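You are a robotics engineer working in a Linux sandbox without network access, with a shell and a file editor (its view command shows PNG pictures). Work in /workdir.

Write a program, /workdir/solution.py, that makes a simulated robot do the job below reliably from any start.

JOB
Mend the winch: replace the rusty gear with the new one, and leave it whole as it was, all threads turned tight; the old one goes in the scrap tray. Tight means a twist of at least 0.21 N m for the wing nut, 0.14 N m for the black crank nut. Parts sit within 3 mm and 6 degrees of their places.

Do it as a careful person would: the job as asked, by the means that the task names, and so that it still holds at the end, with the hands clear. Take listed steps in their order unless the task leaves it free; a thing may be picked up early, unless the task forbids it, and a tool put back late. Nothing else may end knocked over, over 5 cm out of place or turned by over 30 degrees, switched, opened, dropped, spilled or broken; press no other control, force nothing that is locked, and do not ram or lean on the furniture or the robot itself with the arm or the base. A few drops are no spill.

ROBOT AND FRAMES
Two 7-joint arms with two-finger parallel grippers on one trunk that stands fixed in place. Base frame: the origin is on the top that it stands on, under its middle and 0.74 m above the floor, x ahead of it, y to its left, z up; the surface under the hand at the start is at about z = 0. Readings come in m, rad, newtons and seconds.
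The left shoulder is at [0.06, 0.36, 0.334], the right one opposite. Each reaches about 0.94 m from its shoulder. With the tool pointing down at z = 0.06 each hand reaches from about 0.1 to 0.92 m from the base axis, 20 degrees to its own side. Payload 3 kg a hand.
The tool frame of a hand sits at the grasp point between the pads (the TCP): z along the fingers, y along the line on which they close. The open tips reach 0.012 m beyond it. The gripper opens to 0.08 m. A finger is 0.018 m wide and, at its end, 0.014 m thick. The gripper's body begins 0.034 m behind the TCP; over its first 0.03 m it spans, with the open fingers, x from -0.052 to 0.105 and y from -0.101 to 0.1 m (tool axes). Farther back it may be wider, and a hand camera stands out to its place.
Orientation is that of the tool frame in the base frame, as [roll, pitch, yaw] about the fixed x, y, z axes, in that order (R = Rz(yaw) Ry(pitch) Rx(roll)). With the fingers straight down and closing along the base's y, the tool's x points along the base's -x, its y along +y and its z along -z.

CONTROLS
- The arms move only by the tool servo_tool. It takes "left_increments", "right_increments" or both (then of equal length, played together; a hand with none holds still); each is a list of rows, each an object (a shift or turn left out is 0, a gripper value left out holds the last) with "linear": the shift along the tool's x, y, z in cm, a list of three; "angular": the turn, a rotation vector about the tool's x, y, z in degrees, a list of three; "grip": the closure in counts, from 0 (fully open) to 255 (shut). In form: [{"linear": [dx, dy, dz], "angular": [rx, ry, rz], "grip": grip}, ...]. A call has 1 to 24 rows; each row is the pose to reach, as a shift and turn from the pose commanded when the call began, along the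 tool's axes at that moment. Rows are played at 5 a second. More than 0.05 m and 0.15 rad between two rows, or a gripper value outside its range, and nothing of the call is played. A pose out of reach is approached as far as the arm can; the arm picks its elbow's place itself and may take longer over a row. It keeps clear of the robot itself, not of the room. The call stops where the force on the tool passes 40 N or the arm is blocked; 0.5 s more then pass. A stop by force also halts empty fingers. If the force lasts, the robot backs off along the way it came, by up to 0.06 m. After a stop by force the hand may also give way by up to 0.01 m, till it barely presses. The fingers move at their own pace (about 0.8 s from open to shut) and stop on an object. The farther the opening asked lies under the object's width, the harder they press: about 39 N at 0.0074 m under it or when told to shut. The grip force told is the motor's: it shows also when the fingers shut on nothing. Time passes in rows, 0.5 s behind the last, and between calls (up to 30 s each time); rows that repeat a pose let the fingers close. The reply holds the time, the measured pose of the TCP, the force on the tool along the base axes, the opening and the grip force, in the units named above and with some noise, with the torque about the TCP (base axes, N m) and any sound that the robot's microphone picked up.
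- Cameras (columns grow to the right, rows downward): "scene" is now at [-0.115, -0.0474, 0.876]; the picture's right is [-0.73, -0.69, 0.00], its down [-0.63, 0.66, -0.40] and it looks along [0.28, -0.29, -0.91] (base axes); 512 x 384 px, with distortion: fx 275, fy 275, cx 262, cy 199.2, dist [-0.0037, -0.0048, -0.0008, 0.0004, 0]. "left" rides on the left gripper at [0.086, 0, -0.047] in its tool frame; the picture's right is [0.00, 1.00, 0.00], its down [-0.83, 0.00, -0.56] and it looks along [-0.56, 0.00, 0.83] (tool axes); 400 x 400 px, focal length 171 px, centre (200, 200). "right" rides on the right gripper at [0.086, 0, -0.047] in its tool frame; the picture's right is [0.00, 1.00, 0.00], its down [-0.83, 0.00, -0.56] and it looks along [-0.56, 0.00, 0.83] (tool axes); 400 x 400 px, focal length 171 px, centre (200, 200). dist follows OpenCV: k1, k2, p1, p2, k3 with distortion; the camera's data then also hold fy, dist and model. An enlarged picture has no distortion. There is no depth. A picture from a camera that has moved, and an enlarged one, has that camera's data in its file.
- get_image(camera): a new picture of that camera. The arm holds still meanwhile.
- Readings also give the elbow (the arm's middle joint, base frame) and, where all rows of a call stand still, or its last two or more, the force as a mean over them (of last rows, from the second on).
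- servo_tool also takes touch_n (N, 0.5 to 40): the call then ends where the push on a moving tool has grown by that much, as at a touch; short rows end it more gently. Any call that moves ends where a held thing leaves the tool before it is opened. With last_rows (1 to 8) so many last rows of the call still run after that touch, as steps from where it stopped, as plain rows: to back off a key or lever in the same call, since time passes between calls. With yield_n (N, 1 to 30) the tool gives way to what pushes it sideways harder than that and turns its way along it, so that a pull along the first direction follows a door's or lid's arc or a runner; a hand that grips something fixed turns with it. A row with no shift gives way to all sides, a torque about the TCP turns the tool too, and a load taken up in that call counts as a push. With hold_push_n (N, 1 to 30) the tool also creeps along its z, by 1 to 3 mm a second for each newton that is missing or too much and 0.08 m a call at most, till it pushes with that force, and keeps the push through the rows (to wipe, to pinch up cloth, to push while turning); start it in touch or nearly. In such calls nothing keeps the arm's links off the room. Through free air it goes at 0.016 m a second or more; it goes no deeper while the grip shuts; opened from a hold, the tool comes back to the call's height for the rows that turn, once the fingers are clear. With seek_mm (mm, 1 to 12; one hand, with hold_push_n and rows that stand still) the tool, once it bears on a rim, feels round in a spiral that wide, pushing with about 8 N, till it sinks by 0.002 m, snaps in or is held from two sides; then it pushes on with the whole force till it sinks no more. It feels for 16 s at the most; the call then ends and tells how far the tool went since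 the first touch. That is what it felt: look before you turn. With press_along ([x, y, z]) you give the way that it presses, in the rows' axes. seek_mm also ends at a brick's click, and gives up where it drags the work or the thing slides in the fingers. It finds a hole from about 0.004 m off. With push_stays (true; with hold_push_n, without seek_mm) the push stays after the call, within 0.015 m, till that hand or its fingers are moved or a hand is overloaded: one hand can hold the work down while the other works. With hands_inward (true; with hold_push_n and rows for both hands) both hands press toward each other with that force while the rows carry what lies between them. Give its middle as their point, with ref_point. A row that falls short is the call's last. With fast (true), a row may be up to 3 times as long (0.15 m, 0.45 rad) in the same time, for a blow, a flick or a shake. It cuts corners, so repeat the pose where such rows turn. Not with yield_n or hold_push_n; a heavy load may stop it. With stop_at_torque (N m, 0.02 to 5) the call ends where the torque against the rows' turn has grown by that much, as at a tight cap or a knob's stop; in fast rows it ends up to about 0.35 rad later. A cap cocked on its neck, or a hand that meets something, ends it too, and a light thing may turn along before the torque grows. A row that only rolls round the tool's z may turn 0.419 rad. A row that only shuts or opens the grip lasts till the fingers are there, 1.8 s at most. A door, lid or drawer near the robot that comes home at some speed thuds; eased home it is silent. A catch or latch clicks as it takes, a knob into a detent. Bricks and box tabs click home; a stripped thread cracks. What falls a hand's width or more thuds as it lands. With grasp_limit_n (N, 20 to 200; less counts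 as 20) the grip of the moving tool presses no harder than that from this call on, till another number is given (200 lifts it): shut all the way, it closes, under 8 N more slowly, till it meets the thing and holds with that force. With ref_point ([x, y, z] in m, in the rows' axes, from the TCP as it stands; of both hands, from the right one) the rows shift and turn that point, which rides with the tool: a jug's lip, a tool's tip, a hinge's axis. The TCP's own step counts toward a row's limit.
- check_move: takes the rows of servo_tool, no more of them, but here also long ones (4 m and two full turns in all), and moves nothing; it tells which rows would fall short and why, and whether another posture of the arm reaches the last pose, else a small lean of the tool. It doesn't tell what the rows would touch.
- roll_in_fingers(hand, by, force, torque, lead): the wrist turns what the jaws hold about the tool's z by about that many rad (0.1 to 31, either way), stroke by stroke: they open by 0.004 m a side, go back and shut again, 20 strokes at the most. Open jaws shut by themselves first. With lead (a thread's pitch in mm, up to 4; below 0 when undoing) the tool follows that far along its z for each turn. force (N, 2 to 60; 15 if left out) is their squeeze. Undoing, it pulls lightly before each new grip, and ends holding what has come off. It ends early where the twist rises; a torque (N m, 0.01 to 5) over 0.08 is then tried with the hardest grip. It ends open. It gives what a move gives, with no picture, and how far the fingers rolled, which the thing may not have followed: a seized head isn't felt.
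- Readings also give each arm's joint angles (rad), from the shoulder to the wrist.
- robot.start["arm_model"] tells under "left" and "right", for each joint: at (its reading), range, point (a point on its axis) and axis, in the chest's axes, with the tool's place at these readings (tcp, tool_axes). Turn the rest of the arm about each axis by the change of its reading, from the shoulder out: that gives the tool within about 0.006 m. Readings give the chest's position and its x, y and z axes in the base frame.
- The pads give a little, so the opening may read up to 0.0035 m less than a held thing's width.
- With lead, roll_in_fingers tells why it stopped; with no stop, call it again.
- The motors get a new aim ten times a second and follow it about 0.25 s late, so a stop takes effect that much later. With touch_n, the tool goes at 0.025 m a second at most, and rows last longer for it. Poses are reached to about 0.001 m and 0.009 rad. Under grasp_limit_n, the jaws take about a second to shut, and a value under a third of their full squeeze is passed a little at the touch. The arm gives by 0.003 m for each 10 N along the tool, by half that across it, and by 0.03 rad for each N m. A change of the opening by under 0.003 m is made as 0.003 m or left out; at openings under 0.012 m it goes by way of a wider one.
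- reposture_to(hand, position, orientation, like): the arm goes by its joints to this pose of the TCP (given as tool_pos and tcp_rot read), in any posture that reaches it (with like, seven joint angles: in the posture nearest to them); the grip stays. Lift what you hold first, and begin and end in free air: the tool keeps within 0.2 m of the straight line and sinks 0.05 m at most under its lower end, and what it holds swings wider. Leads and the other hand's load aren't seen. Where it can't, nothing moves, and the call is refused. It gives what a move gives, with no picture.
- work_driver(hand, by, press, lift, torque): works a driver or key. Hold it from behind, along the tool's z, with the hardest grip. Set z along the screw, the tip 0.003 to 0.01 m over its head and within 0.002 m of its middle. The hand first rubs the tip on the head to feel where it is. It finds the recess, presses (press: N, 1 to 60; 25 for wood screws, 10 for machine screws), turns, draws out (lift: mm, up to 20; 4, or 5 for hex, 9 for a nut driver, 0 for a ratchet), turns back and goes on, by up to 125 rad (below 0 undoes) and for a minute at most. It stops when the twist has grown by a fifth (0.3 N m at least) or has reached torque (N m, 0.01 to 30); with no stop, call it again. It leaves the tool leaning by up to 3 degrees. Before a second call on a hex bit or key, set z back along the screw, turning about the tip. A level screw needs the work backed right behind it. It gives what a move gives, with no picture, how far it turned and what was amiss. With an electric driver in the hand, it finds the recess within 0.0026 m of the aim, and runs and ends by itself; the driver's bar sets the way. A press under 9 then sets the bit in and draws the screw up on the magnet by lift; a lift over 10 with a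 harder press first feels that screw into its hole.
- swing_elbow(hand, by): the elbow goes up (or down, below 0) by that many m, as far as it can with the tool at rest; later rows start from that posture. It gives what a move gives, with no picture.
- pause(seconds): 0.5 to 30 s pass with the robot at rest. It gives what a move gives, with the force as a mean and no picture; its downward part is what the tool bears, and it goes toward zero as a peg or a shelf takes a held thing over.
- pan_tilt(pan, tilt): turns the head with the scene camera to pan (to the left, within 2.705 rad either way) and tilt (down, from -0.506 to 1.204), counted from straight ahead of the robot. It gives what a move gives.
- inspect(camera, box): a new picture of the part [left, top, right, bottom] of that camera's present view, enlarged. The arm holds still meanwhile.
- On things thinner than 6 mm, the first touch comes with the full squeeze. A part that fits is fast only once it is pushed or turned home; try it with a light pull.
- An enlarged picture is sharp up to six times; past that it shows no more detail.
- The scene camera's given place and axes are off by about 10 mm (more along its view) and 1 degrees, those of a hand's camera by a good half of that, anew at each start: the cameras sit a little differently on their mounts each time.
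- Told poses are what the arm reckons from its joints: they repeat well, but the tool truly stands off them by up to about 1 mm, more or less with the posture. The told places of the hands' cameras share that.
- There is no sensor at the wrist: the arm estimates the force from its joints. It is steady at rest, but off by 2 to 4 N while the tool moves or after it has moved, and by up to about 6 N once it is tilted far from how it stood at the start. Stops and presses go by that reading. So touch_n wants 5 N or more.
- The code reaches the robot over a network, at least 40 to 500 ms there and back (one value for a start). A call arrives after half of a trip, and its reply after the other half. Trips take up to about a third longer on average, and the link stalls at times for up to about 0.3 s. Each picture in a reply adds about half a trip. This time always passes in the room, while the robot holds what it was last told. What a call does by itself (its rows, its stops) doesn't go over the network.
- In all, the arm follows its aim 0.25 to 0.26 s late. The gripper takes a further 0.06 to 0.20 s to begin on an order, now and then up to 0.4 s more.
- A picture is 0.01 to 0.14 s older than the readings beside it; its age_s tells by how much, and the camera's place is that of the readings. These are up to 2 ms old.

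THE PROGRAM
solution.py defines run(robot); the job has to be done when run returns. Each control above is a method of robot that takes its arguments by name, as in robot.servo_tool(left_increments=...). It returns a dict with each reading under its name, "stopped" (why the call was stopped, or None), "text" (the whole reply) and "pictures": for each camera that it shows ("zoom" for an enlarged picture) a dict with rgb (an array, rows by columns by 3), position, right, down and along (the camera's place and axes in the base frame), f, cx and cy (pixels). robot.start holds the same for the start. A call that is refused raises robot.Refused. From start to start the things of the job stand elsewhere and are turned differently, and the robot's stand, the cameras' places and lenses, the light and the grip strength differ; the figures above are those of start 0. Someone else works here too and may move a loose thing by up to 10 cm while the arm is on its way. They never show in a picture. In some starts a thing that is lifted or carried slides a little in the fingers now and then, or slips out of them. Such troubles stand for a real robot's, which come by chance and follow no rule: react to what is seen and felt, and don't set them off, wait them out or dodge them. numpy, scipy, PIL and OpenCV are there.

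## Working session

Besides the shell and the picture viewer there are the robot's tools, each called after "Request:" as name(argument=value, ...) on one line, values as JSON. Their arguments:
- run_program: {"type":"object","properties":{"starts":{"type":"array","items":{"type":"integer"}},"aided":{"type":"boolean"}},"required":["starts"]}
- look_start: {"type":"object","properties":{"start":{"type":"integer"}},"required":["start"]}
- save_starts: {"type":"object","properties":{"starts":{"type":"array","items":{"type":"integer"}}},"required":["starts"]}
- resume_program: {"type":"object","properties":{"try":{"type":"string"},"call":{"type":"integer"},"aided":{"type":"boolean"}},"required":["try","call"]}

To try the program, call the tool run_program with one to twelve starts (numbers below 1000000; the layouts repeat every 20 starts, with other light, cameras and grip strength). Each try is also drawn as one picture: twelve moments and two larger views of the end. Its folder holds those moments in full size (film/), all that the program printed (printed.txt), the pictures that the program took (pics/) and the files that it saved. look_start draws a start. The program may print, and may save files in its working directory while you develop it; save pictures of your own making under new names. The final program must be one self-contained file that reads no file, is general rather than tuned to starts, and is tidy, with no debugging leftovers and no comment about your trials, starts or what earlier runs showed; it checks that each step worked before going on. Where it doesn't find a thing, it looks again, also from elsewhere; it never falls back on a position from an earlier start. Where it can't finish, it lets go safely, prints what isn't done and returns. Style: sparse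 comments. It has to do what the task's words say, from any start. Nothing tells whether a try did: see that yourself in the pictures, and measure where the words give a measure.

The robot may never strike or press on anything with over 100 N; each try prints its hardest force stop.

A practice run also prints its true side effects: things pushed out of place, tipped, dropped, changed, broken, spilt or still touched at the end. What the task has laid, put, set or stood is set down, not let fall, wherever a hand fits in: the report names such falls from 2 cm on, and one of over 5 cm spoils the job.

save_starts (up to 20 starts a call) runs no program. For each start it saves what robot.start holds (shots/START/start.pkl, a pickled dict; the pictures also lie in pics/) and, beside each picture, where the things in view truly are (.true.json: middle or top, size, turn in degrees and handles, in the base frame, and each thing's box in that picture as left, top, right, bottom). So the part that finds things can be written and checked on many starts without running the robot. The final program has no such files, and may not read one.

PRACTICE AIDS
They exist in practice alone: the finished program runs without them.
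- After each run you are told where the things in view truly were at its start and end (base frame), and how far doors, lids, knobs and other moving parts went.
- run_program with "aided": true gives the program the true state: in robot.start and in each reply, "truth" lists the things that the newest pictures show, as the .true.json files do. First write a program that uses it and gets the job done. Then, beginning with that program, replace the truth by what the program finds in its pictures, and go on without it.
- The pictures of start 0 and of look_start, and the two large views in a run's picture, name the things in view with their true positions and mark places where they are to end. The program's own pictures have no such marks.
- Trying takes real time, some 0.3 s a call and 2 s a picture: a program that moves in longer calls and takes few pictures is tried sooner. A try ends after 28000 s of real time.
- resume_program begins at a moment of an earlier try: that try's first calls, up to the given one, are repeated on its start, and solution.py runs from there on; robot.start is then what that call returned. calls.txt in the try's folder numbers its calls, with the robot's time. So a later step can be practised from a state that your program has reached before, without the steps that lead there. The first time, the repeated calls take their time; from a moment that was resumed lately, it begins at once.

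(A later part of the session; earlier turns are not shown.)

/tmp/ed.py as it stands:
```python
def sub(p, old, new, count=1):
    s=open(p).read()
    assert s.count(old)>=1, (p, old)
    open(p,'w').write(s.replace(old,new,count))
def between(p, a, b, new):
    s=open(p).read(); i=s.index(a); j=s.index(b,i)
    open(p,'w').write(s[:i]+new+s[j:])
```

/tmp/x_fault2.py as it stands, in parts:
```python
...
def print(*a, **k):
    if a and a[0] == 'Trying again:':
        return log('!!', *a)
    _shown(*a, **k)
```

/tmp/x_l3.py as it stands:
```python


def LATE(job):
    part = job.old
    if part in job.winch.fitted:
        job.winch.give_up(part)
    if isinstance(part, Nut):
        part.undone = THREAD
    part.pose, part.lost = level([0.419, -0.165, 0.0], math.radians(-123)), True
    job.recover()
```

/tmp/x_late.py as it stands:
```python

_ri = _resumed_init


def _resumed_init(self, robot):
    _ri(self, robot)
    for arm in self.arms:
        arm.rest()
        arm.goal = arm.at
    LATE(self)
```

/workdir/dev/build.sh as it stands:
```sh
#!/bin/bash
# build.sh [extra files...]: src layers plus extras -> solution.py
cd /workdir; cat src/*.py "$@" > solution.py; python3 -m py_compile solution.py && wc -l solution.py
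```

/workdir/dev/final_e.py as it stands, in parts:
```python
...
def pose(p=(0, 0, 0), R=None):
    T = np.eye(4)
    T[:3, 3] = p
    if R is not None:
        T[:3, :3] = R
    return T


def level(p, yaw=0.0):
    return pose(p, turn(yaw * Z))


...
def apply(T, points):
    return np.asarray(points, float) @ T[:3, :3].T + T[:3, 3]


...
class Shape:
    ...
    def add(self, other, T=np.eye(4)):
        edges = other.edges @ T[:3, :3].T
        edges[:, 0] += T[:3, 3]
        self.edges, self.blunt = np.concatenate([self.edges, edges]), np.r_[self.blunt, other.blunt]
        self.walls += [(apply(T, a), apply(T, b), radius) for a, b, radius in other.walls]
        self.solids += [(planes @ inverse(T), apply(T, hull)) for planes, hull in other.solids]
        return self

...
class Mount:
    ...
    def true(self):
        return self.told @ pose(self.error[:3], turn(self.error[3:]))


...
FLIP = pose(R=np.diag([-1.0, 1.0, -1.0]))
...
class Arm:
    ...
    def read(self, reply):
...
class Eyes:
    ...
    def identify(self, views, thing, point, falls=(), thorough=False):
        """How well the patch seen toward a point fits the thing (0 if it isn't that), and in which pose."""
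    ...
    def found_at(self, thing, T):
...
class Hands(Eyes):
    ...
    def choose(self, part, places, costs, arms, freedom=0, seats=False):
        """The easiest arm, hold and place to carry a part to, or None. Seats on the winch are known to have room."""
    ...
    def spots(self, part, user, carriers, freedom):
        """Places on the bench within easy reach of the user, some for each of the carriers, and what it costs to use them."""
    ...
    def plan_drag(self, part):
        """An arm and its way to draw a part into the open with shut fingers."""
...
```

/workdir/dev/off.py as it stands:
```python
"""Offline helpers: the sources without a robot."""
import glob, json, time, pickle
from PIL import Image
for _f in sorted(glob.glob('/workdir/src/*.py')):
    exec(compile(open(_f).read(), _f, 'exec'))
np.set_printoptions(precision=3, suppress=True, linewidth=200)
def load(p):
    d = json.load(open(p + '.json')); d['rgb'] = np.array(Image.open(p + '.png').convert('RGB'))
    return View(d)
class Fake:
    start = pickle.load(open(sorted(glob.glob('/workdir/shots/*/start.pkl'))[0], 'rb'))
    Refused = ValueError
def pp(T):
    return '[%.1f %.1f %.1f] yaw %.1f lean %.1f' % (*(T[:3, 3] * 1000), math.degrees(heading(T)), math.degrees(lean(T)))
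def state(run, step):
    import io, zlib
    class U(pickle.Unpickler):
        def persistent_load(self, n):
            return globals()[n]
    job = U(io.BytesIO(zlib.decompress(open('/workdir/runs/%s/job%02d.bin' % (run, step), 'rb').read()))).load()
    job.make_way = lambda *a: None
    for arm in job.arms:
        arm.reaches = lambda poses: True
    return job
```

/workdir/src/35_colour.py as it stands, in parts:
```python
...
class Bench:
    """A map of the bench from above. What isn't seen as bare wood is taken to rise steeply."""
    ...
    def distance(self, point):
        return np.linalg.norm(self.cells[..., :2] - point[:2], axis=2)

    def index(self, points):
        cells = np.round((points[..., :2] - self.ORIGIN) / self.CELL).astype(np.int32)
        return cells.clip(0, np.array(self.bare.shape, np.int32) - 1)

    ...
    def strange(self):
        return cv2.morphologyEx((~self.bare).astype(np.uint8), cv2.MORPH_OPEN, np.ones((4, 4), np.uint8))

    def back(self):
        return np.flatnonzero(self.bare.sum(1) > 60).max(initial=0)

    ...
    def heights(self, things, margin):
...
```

View /workdir/runs/114_start505/film.png

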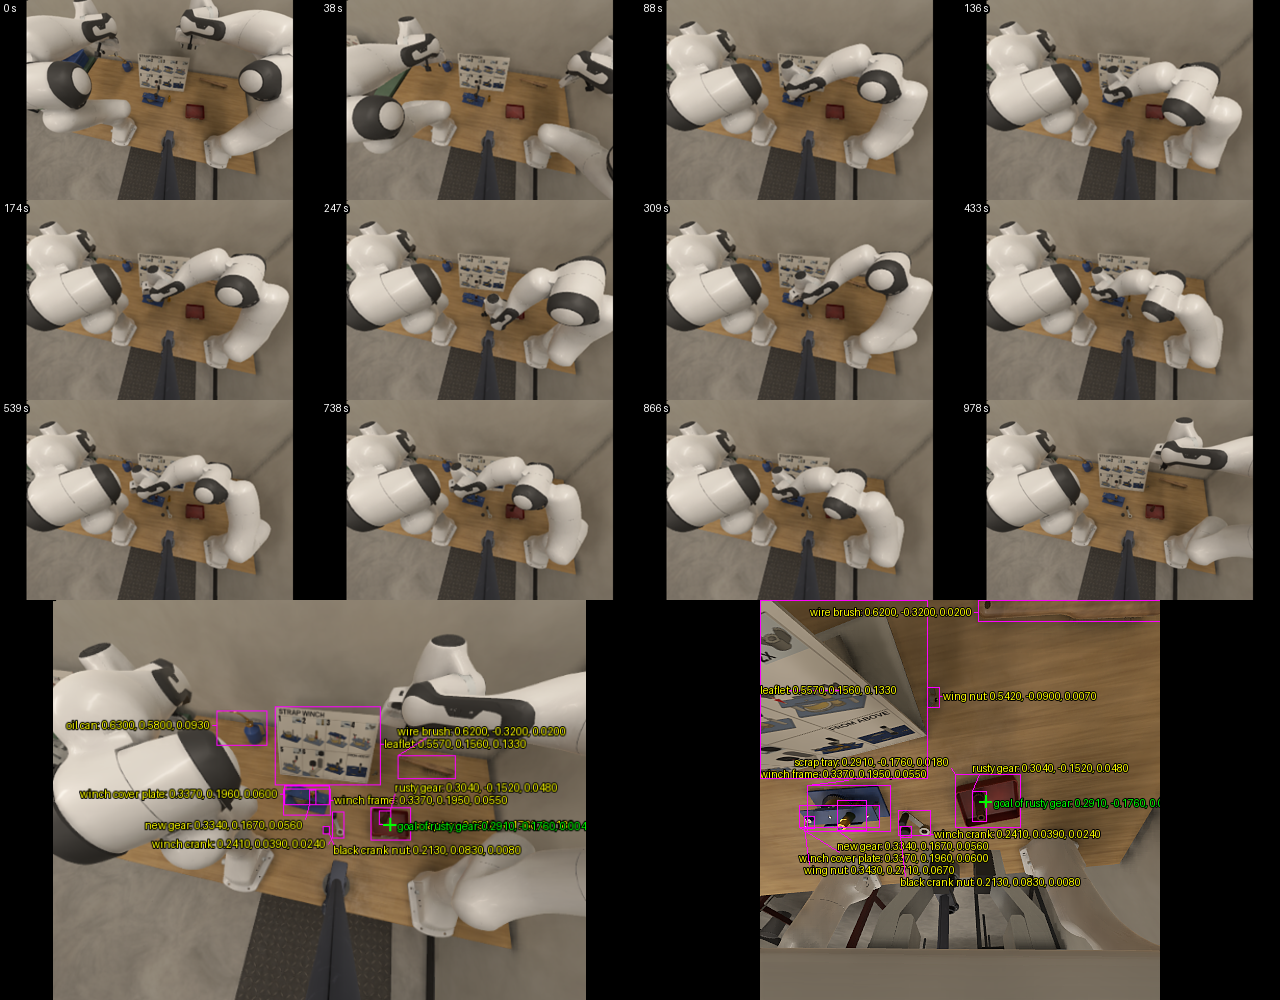

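```bash
cd /workdir && cat src/35_colour.py; cat > /tmp/t_map.py <<'EOF'
exec(open('/workdir/dev/off.py').read())
job=state('114_start505',13)
b=job.bench
print(b.cells.shape, b.cells[0,0], b.cells[-1,-1])
part=[w for w in job.wings if w.pose is not None][0]
h=job.heights(part,margin=0)
im=cv2.applyColorMap(((h.clip(-0.01,0.3)+0.01)/0.31*255).astype(np.uint8),cv2.COLORMAP_JET)[:,:,::-1].copy()
k=np.unravel_index(b.distance(np.array([0.542,-0.09,0])).argmin(),h.shape)
im[k]=255
# leaflet
L=level([0.557,0.156,0],math.radians(-86))
for p in apply(L,[[x,y,0] for x in np.linspace(-0.21,0.21,60) for y in (-0.096,0.096)]+[[x,y,0] for x in (-0.21,0.21) for y in np.linspace(-0.096,0.096,30)]):
    im[np.unravel_index(b.distance(p).argmin(),h.shape)]=0
Image.fromarray(cv2.resize(im[::-1,::-1],None,fx=3,fy=3,interpolation=0)).save('/tmp/m.png')
EOF
python3 /tmp/t_map.py
```

```text
def blobs(view, colour, z, least, most):
    """The pixels in the middle of the patches of a colour, largest first, whose area (m2) at height z is in that range."""
    mask = cv2.morphologyEx(view.colours[colour].astype(np.uint8), cv2.MORPH_CLOSE, np.ones((5, 5), np.uint8))
    _, _, stats, middles = cv2.connectedComponentsWithStats(mask)
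    found = []
    for pixels, uv in sorted(zip(stats[1:, cv2.CC_STAT_AREA], middles[1:] + 0.5), key=lambda patch: -patch[0]):
        point = view.on_level(uv, z)
        if pixels > 5 and least < pixels / view.scale(point) ** 2 < most and -0.05 < point[0] < 0.7 and abs(point[1]) < 0.8:
            found.append(uv)
    return found


class Bench:
    """A map of the bench from above. What isn't seen as bare wood is taken to rise steeply."""
    CELL, ORIGIN = 0.005, np.array([-0.15, -1.0])

    def __init__(self):
        x, y = np.meshgrid(np.arange(-0.15, 0.8, self.CELL), np.arange(-1.0, 1.0, self.CELL), indexing='ij')
        self.cells = np.stack([x, y, 0 * x], -1)
        self.bare = np.zeros(x.shape, bool)

    def learn(self, *views):
        for view in views:
            uv = view.project(self.cells)
            wood = sample(view.colours['wood'].astype(np.float32), uv.clip(-10, 2000)) > 0.5
            near = self.distance(view.camera()[:3, 3]) < 0.55
            seen = (wood & near & view.inside(uv)).astype(np.uint8)
            self.bare |= cv2.morphologyEx(seen, cv2.MORPH_OPEN, np.ones((3, 3), np.uint8)) > 0

    def is_bare(self, point):
        return self.bare[self.distance(point) < 0.05].mean() > 0.8

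    def distance(self, point):
        return np.linalg.norm(self.cells[..., :2] - point[:2], axis=2)

    def index(self, points):
        cells = np.round((points[..., :2] - self.ORIGIN) / self.CELL).astype(np.int32)
        return cells.clip(0, np.array(self.bare.shape, np.int32) - 1)

    def footprint(self, points, margin=0.0):
        mask = cv2.fillConvexPoly(np.zeros(self.bare.shape, np.uint8), cv2.convexHull(self.index(points)[:, ::-1].copy()), 1)
        return self.widened(mask, margin) > 0

    def widened(self, field, margin):
        return cv2.dilate(field, cv2.getStructuringElement(cv2.MORPH_ELLIPSE, (2 * round(margin / self.CELL) + 1,) * 2))

    def strange(self):
        return cv2.morphologyEx((~self.bare).astype(np.uint8), cv2.MORPH_OPEN, np.ones((4, 4), np.uint8))

    def back(self):
        return np.flatnonzero(self.bare.sum(1) > 60).max(initial=0)

    def elbow_room(self):
        """How far each place is from the unknown things before the robot, and from what may lie along the back edge."""
        clutter = self.strange() * (self.cells[..., 0] > 0.2)
        clutter[max(self.back() - 20, 0):] = 1
        return cv2.distanceTransform(1 - clutter, cv2.DIST_L2, 5) * self.CELL

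    def heights(self, things, margin):
        strange = self.strange()
        depth = cv2.dilate(cv2.distanceTransform(strange, cv2.DIST_L2, 5).clip(0, 100), np.ones((1, 25), np.uint8))
        behind = np.cumsum(strange * (self.cells[..., 0] > 0.2), 0)  # a thing may lean back over bare wood
        field = (self.CELL * np.maximum(2 * depth * strange, 2.8 * behind) - 0.0005).clip(None, 0.27).astype(np.float32)
        rear = np.maximum.accumulate(strange * (self.cells[..., 0] > self.cells[self.back(), 0, 0] - 0.15))
        overhung = cv2.dilate(rear, np.ones((1, 41), np.uint8))  # a thin spout may reach out sideways
        field = np.maximum(field, np.where(overhung, 0.2, -1), dtype=np.float32)
        field[self.back() + 1:] = 0.27  # a wall may rise behind the bench
        for shape, T in things:
            for _, hull in shape.solids:
                points = apply(T, hull)
                field[self.footprint(points) & (field < points[:, 2].max())] = points[:, 2].max()
        return self.widened(field, margin)

    def overlap(self, field, poses, points):
        """How deep the points reach into the field at each of the poses."""
        world = points @ poses[:, :3, :3].transpose(0, 2, 1) + poses[:, None, :3, 3]
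        cells = self.index(world)
        return (field[cells[..., 0], cells[..., 1]] - world[..., 2]).max(1)
(190, 400, 3) [-0.15 -1.   -0.  ] [0.795 0.995 0.   ]
```

View /tmp/m.png

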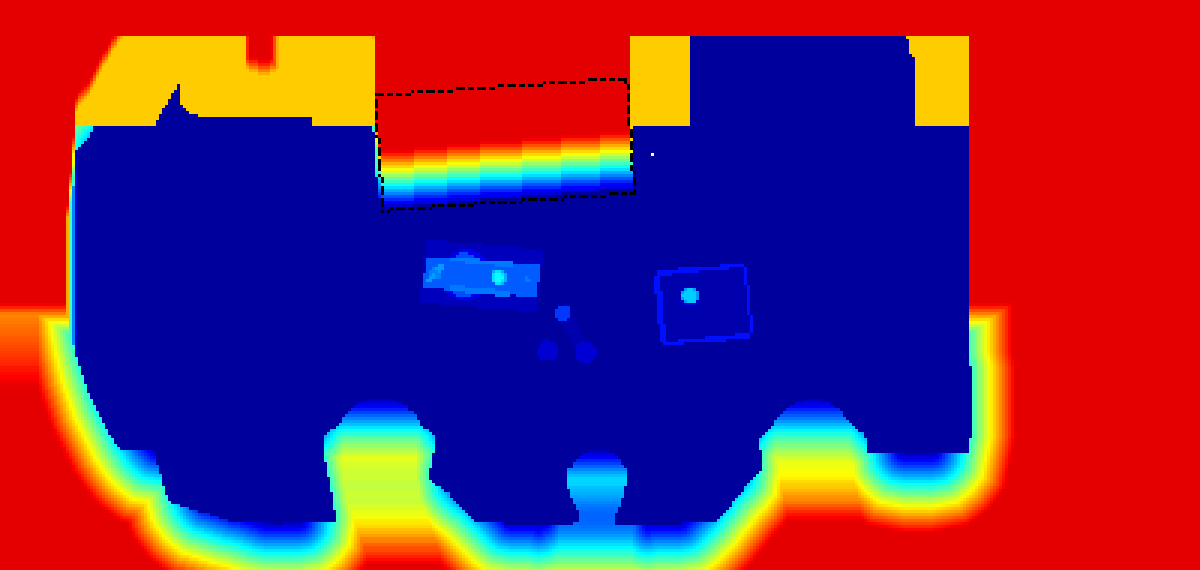

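```bash
cd /workdir && cp -r src /tmp/src_e && cat > /tmp/e2.py <<'EOF'
exec(open('/tmp/ed.py').read())
sub('src/35_colour.py',"""        overhung = cv2.dilate(rear, np.ones((1, 41), np.uint8))  # a thin spout may reach out sideways
""","""        small = rear * (1 - strange[self.back() - 40])
        overhung = cv2.dilate(small, np.ones((1, 41), np.uint8))  # from a small thing, a thin spout may reach out sideways
""")
EOF
python3 /tmp/e2.py; cat > /tmp/t_plan.py <<'EOF'
exec(open('/workdir/dev/off.py').read())
job=state('114_start505',13)
part=[w for w in job.wings if w.pose is not None][0]
v=load('/workdir/runs/114_start505/pics/508_zoom')
q,T=job.identify([v],part,np.array([0.542,-0.09,0.007]),part.falls,True)
print(q,pp(T))
job.found_at(part,T)
for fr in range(3):
    t0=time.time()
    plan=job.choose(part,*job.spots(part,job.arm,job.arms,fr),job.arms,fr)
    print(fr, plan and (plan[0].side, pp(part.pose@plan[1]@FLIP), pp(plan[2])), time.time()-t0)
try:
    a,w=job.plan_drag(part); print('drag',a.side,pp(w[0]@FLIP),pp(w[-1]@FLIP))
except NoWay as e: print(e)
EOF
python3 /tmp/t_plan.py
cat > /tmp/t_can.py <<'EOF'
exec(open('/workdir/dev/off.py').read())
seen={}
for f in sorted(glob.glob('/workdir/runs/11[34]*/job03.bin')+glob.glob('/workdir/runs/101*/job03.bin')):
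    run=f.split('/')[-2]; lay=int(run.split('start')[1])%20
    job=state(run,3); b=job.bench
    ts=[t for g in glob.glob('/workdir/shots/%d/pics/*.true.json'%lay) for t in (lambda d: d if isinstance(d,list) else d['things'])(json.load(open(g))) if t['name']=='oil can']
    if not ts: continue
    t=ts[0]; T=level(np.array(t['centre'])*[1,1,0],math.radians(t['yaw']))
    pts=apply(T,[[x,y,0] for x in np.linspace(-.093,.093,20) for y in (-0.005,0.005)])
    h=b.heights([],0); c=b.index(pts)
    print(run[-3:],'%.2f'%h[c[:,0],c[:,1]].min(),end='; ')
EOF
python3 /tmp/t_can.py; echo; cp src/35_colour.py /tmp/35_new.py; cp /tmp/src_e/35_colour.py src/; python3 /tmp/t_can.py; cp /tmp/35_new.py src/35_colour.py
```

```text
429 -0.00; 430 -0.00; 431 -0.00; 432 -0.00; 433 -0.00; 434 -0.00; 435 -0.00; 436 -0.00; 439 -0.00; 440 -0.00; 441 -0.00; 520 -0.00; 521 -0.00; 522 -0.00; 523 -0.00; 524 -0.00; 526 -0.00; 527 -0.00; 528 -0.00; 529 -0.00; 532 -0.00; 533 -0.00; 505 -0.00; 545 -0.00; 550 -0.00; 551 -0.00; 554 -0.00; 555 -0.00; 556 -0.00; 558 -0.00; 559 -0.00; 565 -0.00; 578 -0.00; 585 -0.00; 
429 -0.00; 430 -0.00; 431 -0.00; 432 -0.00; 433 -0.00; 434 -0.00; 435 -0.00; 436 -0.00; 439 -0.00; 440 -0.00; 441 -0.00; 520 -0.00; 521 -0.00; 522 -0.00; 523 -0.00; 524 -0.00; 526 -0.00; 527 -0.00; 528 -0.00; 529 -0.00; 532 -0.00; 533 -0.00; 505 -0.00; 545 -0.00; 550 -0.00; 551 -0.00; 554 -0.00; 555 -0.00; 556 -0.00; 558 -0.00; 559 -0.00; 565 -0.00; 578 -0.00; 585 -0.00; Traceback (most recent call last):
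  File "/tmp/t_plan.py", line 4, in <module>
    v=load('/workdir/runs/114_start505/pics/508_zoom')
  File "<string>", line 8, in load
FileNotFoundError: [Errno 2] No such file or directory: '/workdir/runs/114_start505/pics/508_zoom.json'
```

```bash
cd /workdir && ls runs/114_start505/pics | tail -6; sed -i "s/^v=load.*//; s/^q,T=job.identify.*/T=part.resting(turn(float(sys.argv[1])*Z)@turn(2.1*X))[0]; T=moved(T,[0.542,-0.09,0]); q=0/; 1a import sys" /tmp/t_plan.py; for a in -0.49 2.65 1.0; do python3 /tmp/t_plan.py $a; done
cat > /tmp/t_can.py <<'EOF'
exec(open('/workdir/dev/off.py').read())
new=Bench.heights
ns=dict(globals()); exec(open('/tmp/src_e/35_colour.py').read(),ns); old=ns['Bench'].heights
ims=[];done=set()
for f in sorted(glob.glob('/workdir/runs/11[34]*/job03.bin')):
    run=f.split('/')[-2]; lay=int(run.split('start')[1])%20
    if lay in done: continue
    done.add(lay)
    job=state(run,3); b=job.bench
    ts=[t for g in glob.glob('/workdir/shots/%d/pics/*.true.json'%lay) for t in (lambda d: d if isinstance(d,list) else d['things'])(json.load(open(g))) if t['name'] in('oil can','leaflet','wire brush')]
    h,h0=new(b,[],0),old(b,[],0)
    im=cv2.applyColorMap(((h.clip(-0.01,0.3)+0.01)/0.31*255).astype(np.uint8),cv2.COLORMAP_JET)[:,:,::-1].copy()
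    im[h0>h+0.01]=(150,150,255)
    for t in ts:
        T=level(np.array(t['centre'])*[1,1,0],math.radians(t['yaw'])); sx,sy=np.array(t['size'][:2])/2
        c=b.index(apply(T,[[-sx,-sy,0],[sx,-sy,0],[sx,sy,0],[-sx,sy,0]]))
        cv2.polylines(im,[c[:,::-1].copy()],True,(255,255,255) if t['name']!='leaflet' else (0,0,0))
    ims.append(im[::-1,::-1][:130])
while len(ims)%4: ims.append(ims[0]*0)
Image.fromarray(np.vstack([np.hstack(ims[k:k+4]) for k in range(0,len(ims),4)])).save('/tmp/m.png')
EOF
python3 /tmp/t_can.py
```

```text
553_zoom.json
553_zoom.png
556_zoom.json
556_zoom.png
559_zoom.json
559_zoom.png
0 [547.6 -81.4 11.4] yaw -28.1 lean 120.3
0 None 0.18255019187927246
1 None 0.34050869941711426
2 ('right', '[543.2 -92.8 15.7] yaw 91.9 lean 25.8', '[505.4 -170.9 11.4] yaw 31.9 lean 120.3') 1.85774564743042
there is no way to get at the wing nut
0 [536.4 -98.6 11.4] yaw 151.8 lean 120.3
0 None 0.18678593635559082
1 None 0.32054781913757324
2 ('right', '[541.8 -91.7 15.7] yaw 91.8 lean 25.8', '[501.4 -174.4 11.4] yaw 61.8 lean 120.3') 1.9288890361785889
there is no way to get at the wing nut
0 [533.4 -83.7 11.4] yaw 57.3 lean 120.3
0 None 0.18112802505493164
1 None 0.29962587356567383
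2 None 1.7113125324249268
there is no way to get at the wing nut
```

View /tmp/m.png

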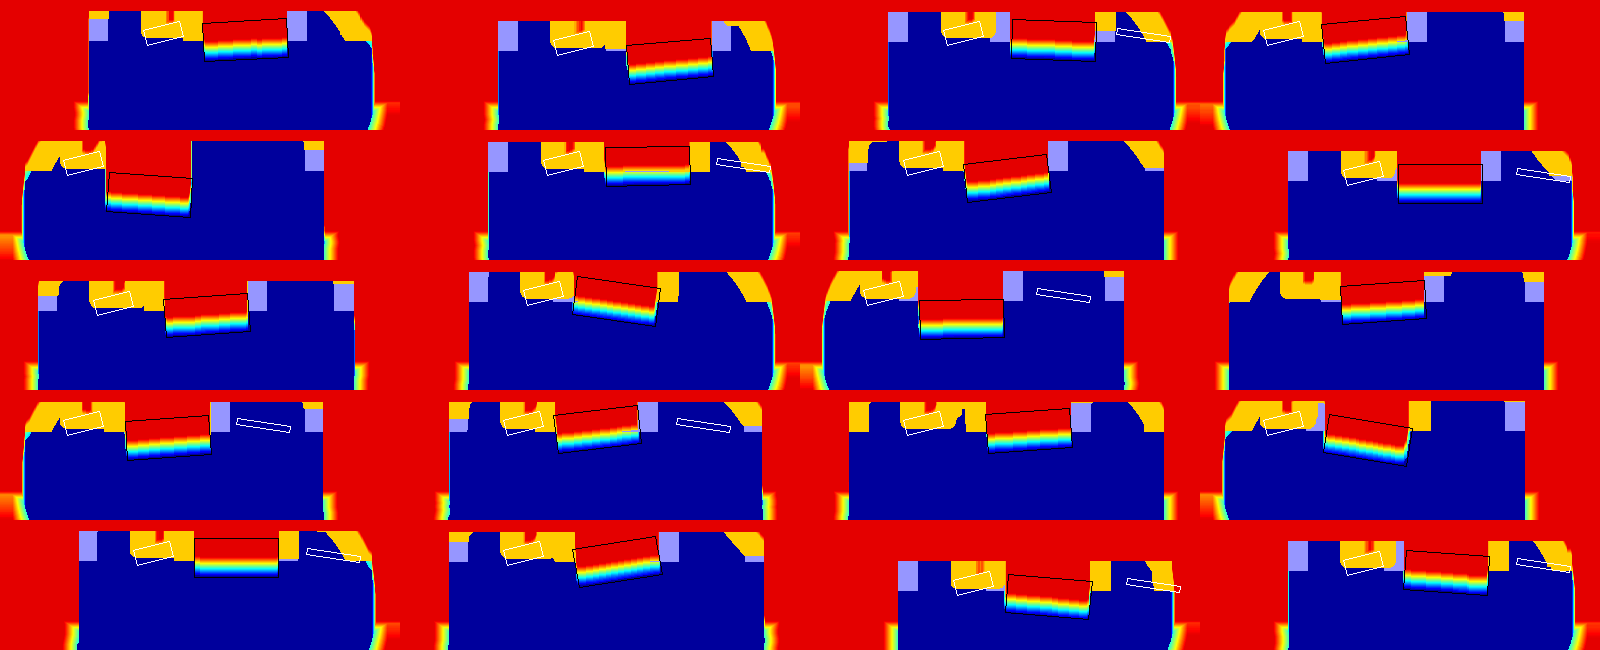

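```bash
cd /workdir && cat dev/late.sh dev/resume.py; sed -n 494,512p runs/114_start505/calls.txt
```

```text
#!/bin/bash
# late.sh run step attr x y z yaw [extras]: resume build in which that part has just been lost there
cat > /tmp/x_l3.py <<F


def LATE(job):
    part = job.$3
    if part in job.winch.fitted:
        job.winch.give_up(part)
    if isinstance(part, Nut):
        part.undone = THREAD
    part.pose, part.lost = level([$4, $5, $6], math.radians($7)), True
    job.recover()
F
python3 /workdir/dev/resume.py $1 $2 /tmp/x_late.py /tmp/x_l3.py "${@:8}"
"""resume.py run step [extras...]: builds a solution that goes on from that step; prints the call to resume at."""
import sys, re, subprocess
run, step = sys.argv[1], int(sys.argv[2])
call = int(re.search(r'== step %d .*after call (\d+)' % step, open('/workdir/runs/%s/log.txt' % run).read())[1])
open('/tmp/resume_tail.py', 'w').write('\nRESUME = (%r, %d, %d)\n' % (open('/workdir/runs/%s/job%02d.bin' % (run, step), 'rb').read(), step, call))
subprocess.run(['/workdir/dev/build.sh', 'dev/log.py', '/tmp/resume_tail.py'] + sys.argv[3:])
print('resume', run, 'call', call)
494 949.5 s servo_tool
495 950.9 s servo_tool
496 952.1 s servo_tool
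497 953.6 s servo_tool
498 954.4 s servo_tool
499 955.6 s servo_tool
500 956.6 s pause
501 956.7 s inspect
502 957.9 s pause
503 958.0 s inspect
504 962.7 s pause
505 962.8 s inspect
506 969.7 s servo_tool
507 970.8 s pause
508 970.9 s inspect
509 975.9 s servo_tool
510 977.5 s servo_tool
511 978.2 s servo_tool
```

```bash
cd /workdir && cat /tmp/x_late.py /tmp/x_stop.py; dev/late.sh 114_start505 13 'wings[1]' 0.4737 -0.135 0.16 88 /tmp/x_stop.py
```

```text
_ri = _resumed_init


def _resumed_init(self, robot):
    _ri(self, robot)
    for arm in self.arms:
        arm.rest()
        arm.goal = arm.at
    LATE(self)

_steps = Job.steps
Job.steps = lambda self: _steps(self)[:RESUME[1]]
2332 solution.py
resume 114_start505 call 480
```

Request:
resume_program(try="114_start505", call=498)

```text
start 505: the program ran to its end; ended at 1500 s after 316 calls; force stops 0; side effects: none; picture: runs/115_start505/film.png
truly, at the start (base frame, m): winch frame middle [0.337, 0.196, 0.055], turned -95.0 degrees; new gear middle [0.358, 0.058, 0.044], turned 88.0 degrees; winch cover plate middle [0.337, 0.196, 0.06], turned -95.0 degrees; winch crank middle [0.37, 0.164, 0.106], turned -95.0 degrees; wing nut middle [0.343, 0.272, 0.067], turned -95.0 degrees; black crank nut middle [0.334, 0.167, 0.108], turned -95.0 degrees; rusty gear middle [0.335, 0.167, 0.056], turned -95.0 degrees; winch scrap top [0.291, -0.176, 0.004], turned -85.0 degrees; leaflet middle [0.557, 0.156, 0.133], turned -86.0 degrees; oil can middle [0.63, 0.58, 0.093], turned -75.0 degrees
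truly, at the end (base frame, m): winch frame middle [0.337, 0.195, 0.055], turned -95.0 degrees; new gear middle [0.334, 0.167, 0.056], turned 87.0 degrees; winch cover plate middle [0.337, 0.196, 0.06], turned -94.0 degrees; winch crank middle [0.241, 0.039, 0.024], turned -60.0 degrees; wing nut middle [0.343, 0.271, 0.067], turned -36.0 degrees; wing nut middle [0.331, 0.119, 0.067], turned -34.0 degrees; black crank nut middle [0.213, 0.083, 0.008], turned 34.0 degrees; rusty gear middle [0.304, -0.152, 0.048], turned -115.0 degrees; winch scrap top [0.291, -0.176, 0.004], turned -85.0 degrees; leaflet middle [0.557, 0.156, 0.133], turned -86.0 degrees; scrap tray middle [0.291, -0.176, 0.018], turned -85.0 degrees; oil can middle [0.63, 0.58, 0.093], turned -75.0 degrees
Trying again: the right arm fell short
Trying again: the wing nut is not where it was
Trying again: the wing nut slipped out of the fingers
Trying again: the wing nut is not where it was
The wing nut is tight: 0.59 N m.
The winch is mended.
steps 13
```

```bash
cd /workdir && grep "== step [56]" runs/114_start505/log.txt; sed -n 104,132p runs/108_start505/calls.txt | tr '\n' ';'; sed -n '/== step 5/,/== step 6/p' runs/114_start505/log.txt | grep '#' | cut -c1-110 | head -14
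```

```text
== step 5 take_off crank after call 97
== step 6 take_off wing nut after call 114
104 231.2 s servo_tool;105 233.1 s servo_tool;106 234.6 s servo_tool;107 235.4 s servo_tool;108 236.2 s servo_tool;109 237.6 s servo_tool;110 238.7 s pause;111 238.8 s inspect;112 241.7 s pause;113 241.8 s inspect;114 243.0 s pause;115 243.0 s inspect;116 252.2 s pause;117 252.3 s inspect;118 261.7 s pause;119 261.8 s inspect;120 271.2 s pause;121 271.2 s inspect;122 280.4 s pause;123 280.5 s inspect;124 289.7 s pause;125 289.8 s inspect;126 298.9 s pause;127 298.9 s inspect;128 310.9 s servo_tool;129 311.9 s pause;130 312.0 s inspect;131 314.9 s pause;132 315.0 s inspect;  #98 servo_tool right=3 t225 [210.2 79.4 135.4] yaw 149.9 lean 0.1 f[ 2. -1.  2.] tq 0.11 w 42.3 q3 0.18 q7 -
  #99 servo_tool right=9 t228 [334.0 165.5 134.5] yaw 85.1 lean 0.2 f[ 1. -2.  2.] tq 0.06 w 45.4 q3 -0.04 q7 
  #101 inspect camer=right box=[10, 59, 283, 332]
  #102 servo_tool right=1 t234 [334.4 165.5 134.8] yaw 86.2 lean 0.1 f[1. 0. 3.] tq 0.05 w 45.4 q3 -0.04 q7 -0
  #103 servo_tool right=10 touch=8 t237 [334.8 165.6 101.7] yaw 86.2 lean 0.1 f[-0.  0.  2.] tq 0.13 w 45.4 q3
  #104 servo_tool right=1 t238 [334.9 165.7 101.7] yaw 86.5 lean 0.1 f[0. 1. 3.] tq 0.15 w 32.7 q3 -0.03 q7 -0
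  #105 servo_tool right=9 touch=12 t241 [334.1 165.6 145.4] yaw 86.5 lean 0.1 f[ 2. -0.  2.] tq -0.02 w 32.7 q
  #106 servo_tool right=20 t245 [210.2 19.4 46.8] yaw 119.8 lean 0.4 f[3. 3. 2.] tq 0.08 w 32.7 q3 0.05 q7 -0.
  #108 inspect camer=right box=[0, 134, 266, 400]
  #109 servo_tool right=1 t248 [210.2 19.3 46.4] yaw 119.8 lean 0.2 f[2. 2. 3.] tq 0.07 w 32.7 q3 0.05 q7 -0.8
  #110 servo_tool right=11 touch=6 t251 [210.3 20.1 17.2] yaw 119.7 lean 0.3 f[ 1. -2.  3.] tq 0.24 w 32.4 q3 
  #111 servo_tool right=1 t252 [210.2 19.1 17.5] yaw 120.2 lean 0.1 f[1. 2. 2.] tq 0.13 w 46.5 q3 0.03 q7 -0.8
  #112 servo_tool right=1 t253 [210.2 19.1 47.2] yaw 120.1 lean 0.1 f[ 1.  2. -0.] tq 0.08 w 46.5 q3 0.07 q7 -
  #114 inspect camer=right box=[0, 117, 259, 376]
```

```bash
cd /workdir && dev/late.sh 114_start505 5 crank 0.334 0.166 0.12 -94 /tmp/x_stop.py
```

```text
2332 solution.py
resume 114_start505 call 97
```

Request:
resume_program(try="108_start505", call=108)

```text
start 505: the program ran to its end; ended at 272 s after 21 calls; force stops 0; side effects: none; picture: runs/116_start505/film.png
truly, at the start (base frame, m): winch frame middle [0.337, 0.196, 0.055], turned -95.0 degrees; new gear middle [0.358, 0.058, 0.044], turned 88.0 degrees; winch cover plate middle [0.337, 0.196, 0.06], turned -95.0 degrees; winch crank middle [0.37, 0.164, 0.106], turned -95.0 degrees; wing nut middle [0.343, 0.272, 0.067], turned -95.0 degrees; black crank nut middle [0.334, 0.167, 0.108], turned -95.0 degrees; rusty gear middle [0.335, 0.167, 0.056], turned -95.0 degrees; winch scrap top [0.291, -0.176, 0.004], turned -85.0 degrees; leaflet middle [0.557, 0.156, 0.133], turned -86.0 degrees; oil can middle [0.63, 0.58, 0.093], turned -75.0 degrees
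truly, at the end (base frame, m): winch frame middle [0.337, 0.196, 0.055], turned -95.0 degrees; new gear middle [0.358, 0.058, 0.044], turned 88.0 degrees; winch cover plate middle [0.337, 0.196, 0.06], turned -95.0 degrees; winch crank middle [0.24, 0.038, 0.024], turned -61.0 degrees; wing nut middle [0.343, 0.272, 0.067], turned -95.0 degrees; black crank nut middle [0.21, 0.08, 0.008], turned 40.0 degrees; rusty gear middle [0.334, 0.167, 0.056], turned -95.0 degrees; scrap tray middle [0.291, -0.176, 0.018], turned -85.0 degrees; leaflet middle [0.557, 0.156, 0.133], turned -86.0 degrees; oil can middle [0.63, 0.58, 0.093], turned -75.0 degrees
The winch is mended.
steps 5
```

```bash
cd /workdir && dev/build.sh && awk 'length>130' solution.py; cp solution.py dev/final_f.py; diff dev/final_d.py solution.py; python3 -m pyflakes solution.py 2>/dev/null; grep -n "open(\|truth\|pickle" solution.py
```

```text
2093 solution.py
585c585,586
<         overhung = cv2.dilate(rear, np.ones((1, 41), np.uint8))  # a thin spout may reach out sideways
---
>         small = rear * (1 - strange[self.back() - 40])
>         overhung = cv2.dilate(small, np.ones((1, 41), np.uint8))  # from a small thing, a thin spout may reach out sideways
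947c948
<                  steady=0.5, tries=0.06 * np.arange(-9, 10), sag=0.0, deeper=0.0, spares=()):
---
>                  steady=0.5, tries=0.06 * np.arange(-9, 10), sags=(0.0,), deeper=0.0, spares=()):
953c954
<         self.sag = pose(R=turn(-sag * X))  # how it hangs on its seat
---
>         self.sags = [pose(R=turn(-sag * X)) for sag in sags]  # how it hangs on its seat, or cocked over it
956c957
<         self.in_hand = None
---
>         self.in_hand, self.sag = None, self.sags[0]
1060c1061
<                 (0, 180), falls, 0.02, sag=0.052, spares=[(0, 0.045, 0.008), (0, 0.075, 0.034)])
---
>                 (0, 180), falls, 0.02, sags=np.arange(0.052, 0.4, 0.08), spares=[(0, 0.045, 0.008), (0, 0.075, 0.034)])
1079c1080
<     def take(self, part, seat):
---
>     def take(self, part, seat, tilt=0.0):
1080a1082
>         part.sag = min(part.sags, key=lambda sag: abs(lean(sag) - tilt))
1221c1223
<         """Refines the turn and height of a part on the winch; tells whether it is seen there."""
---
>         """Refines the turn, height and tilt of a part on the winch; tells whether it is seen there."""
1224,1226c1226,1228
<         found = []
<         for span, heights in ((0.1, [-0.001, 0, 0.001]), (PI, np.arange(-0.002, 0.032, 0.001) + part.seat[2, 3] - seat[2, 3])):
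<             poses = turned(part.pose @ part.sag, part.turns(span))
---
>         found, whole_pin = [], np.arange(-0.002, 0.032, 0.001) + part.seat[2, 3] - seat[2, 3]
>         for span, heights, sags in ((0.1, [-0.001, 0, 0.001], [part.sag]), (PI, whole_pin, part.sags)):
>             poses = [T for sag in sags for T in turned(part.pose @ sag, part.turns(span))]
1233c1235
<         winch.take(part, seat)
---
>         winch.take(part, seat, lean(T) * seen)
2005c2007
<         """Runs a nut down its thread, and tightens it in small steps until it is firm, or tight and turning no farther."""
---
>         """Runs a nut down its thread, and tightens it in small steps until it is firm three times, or tight for long."""
2015c2017
<         while twists[-1] < FIRM and sum(twist > nut.tight + 0.05 for twist in twists) < 12:
---
>         while sum(twist > FIRM for twist in twists) < 3 and sum(twist > nut.tight + 0.05 for twist in twists) < 15:
2032c2034
<         print('The %s is tight: %.2f N m.' % (nut.name, max(twists)))
---
>         print('The %s is tight: %.2f N m.' % (nut.name, sorted(twists)[-3]))
```

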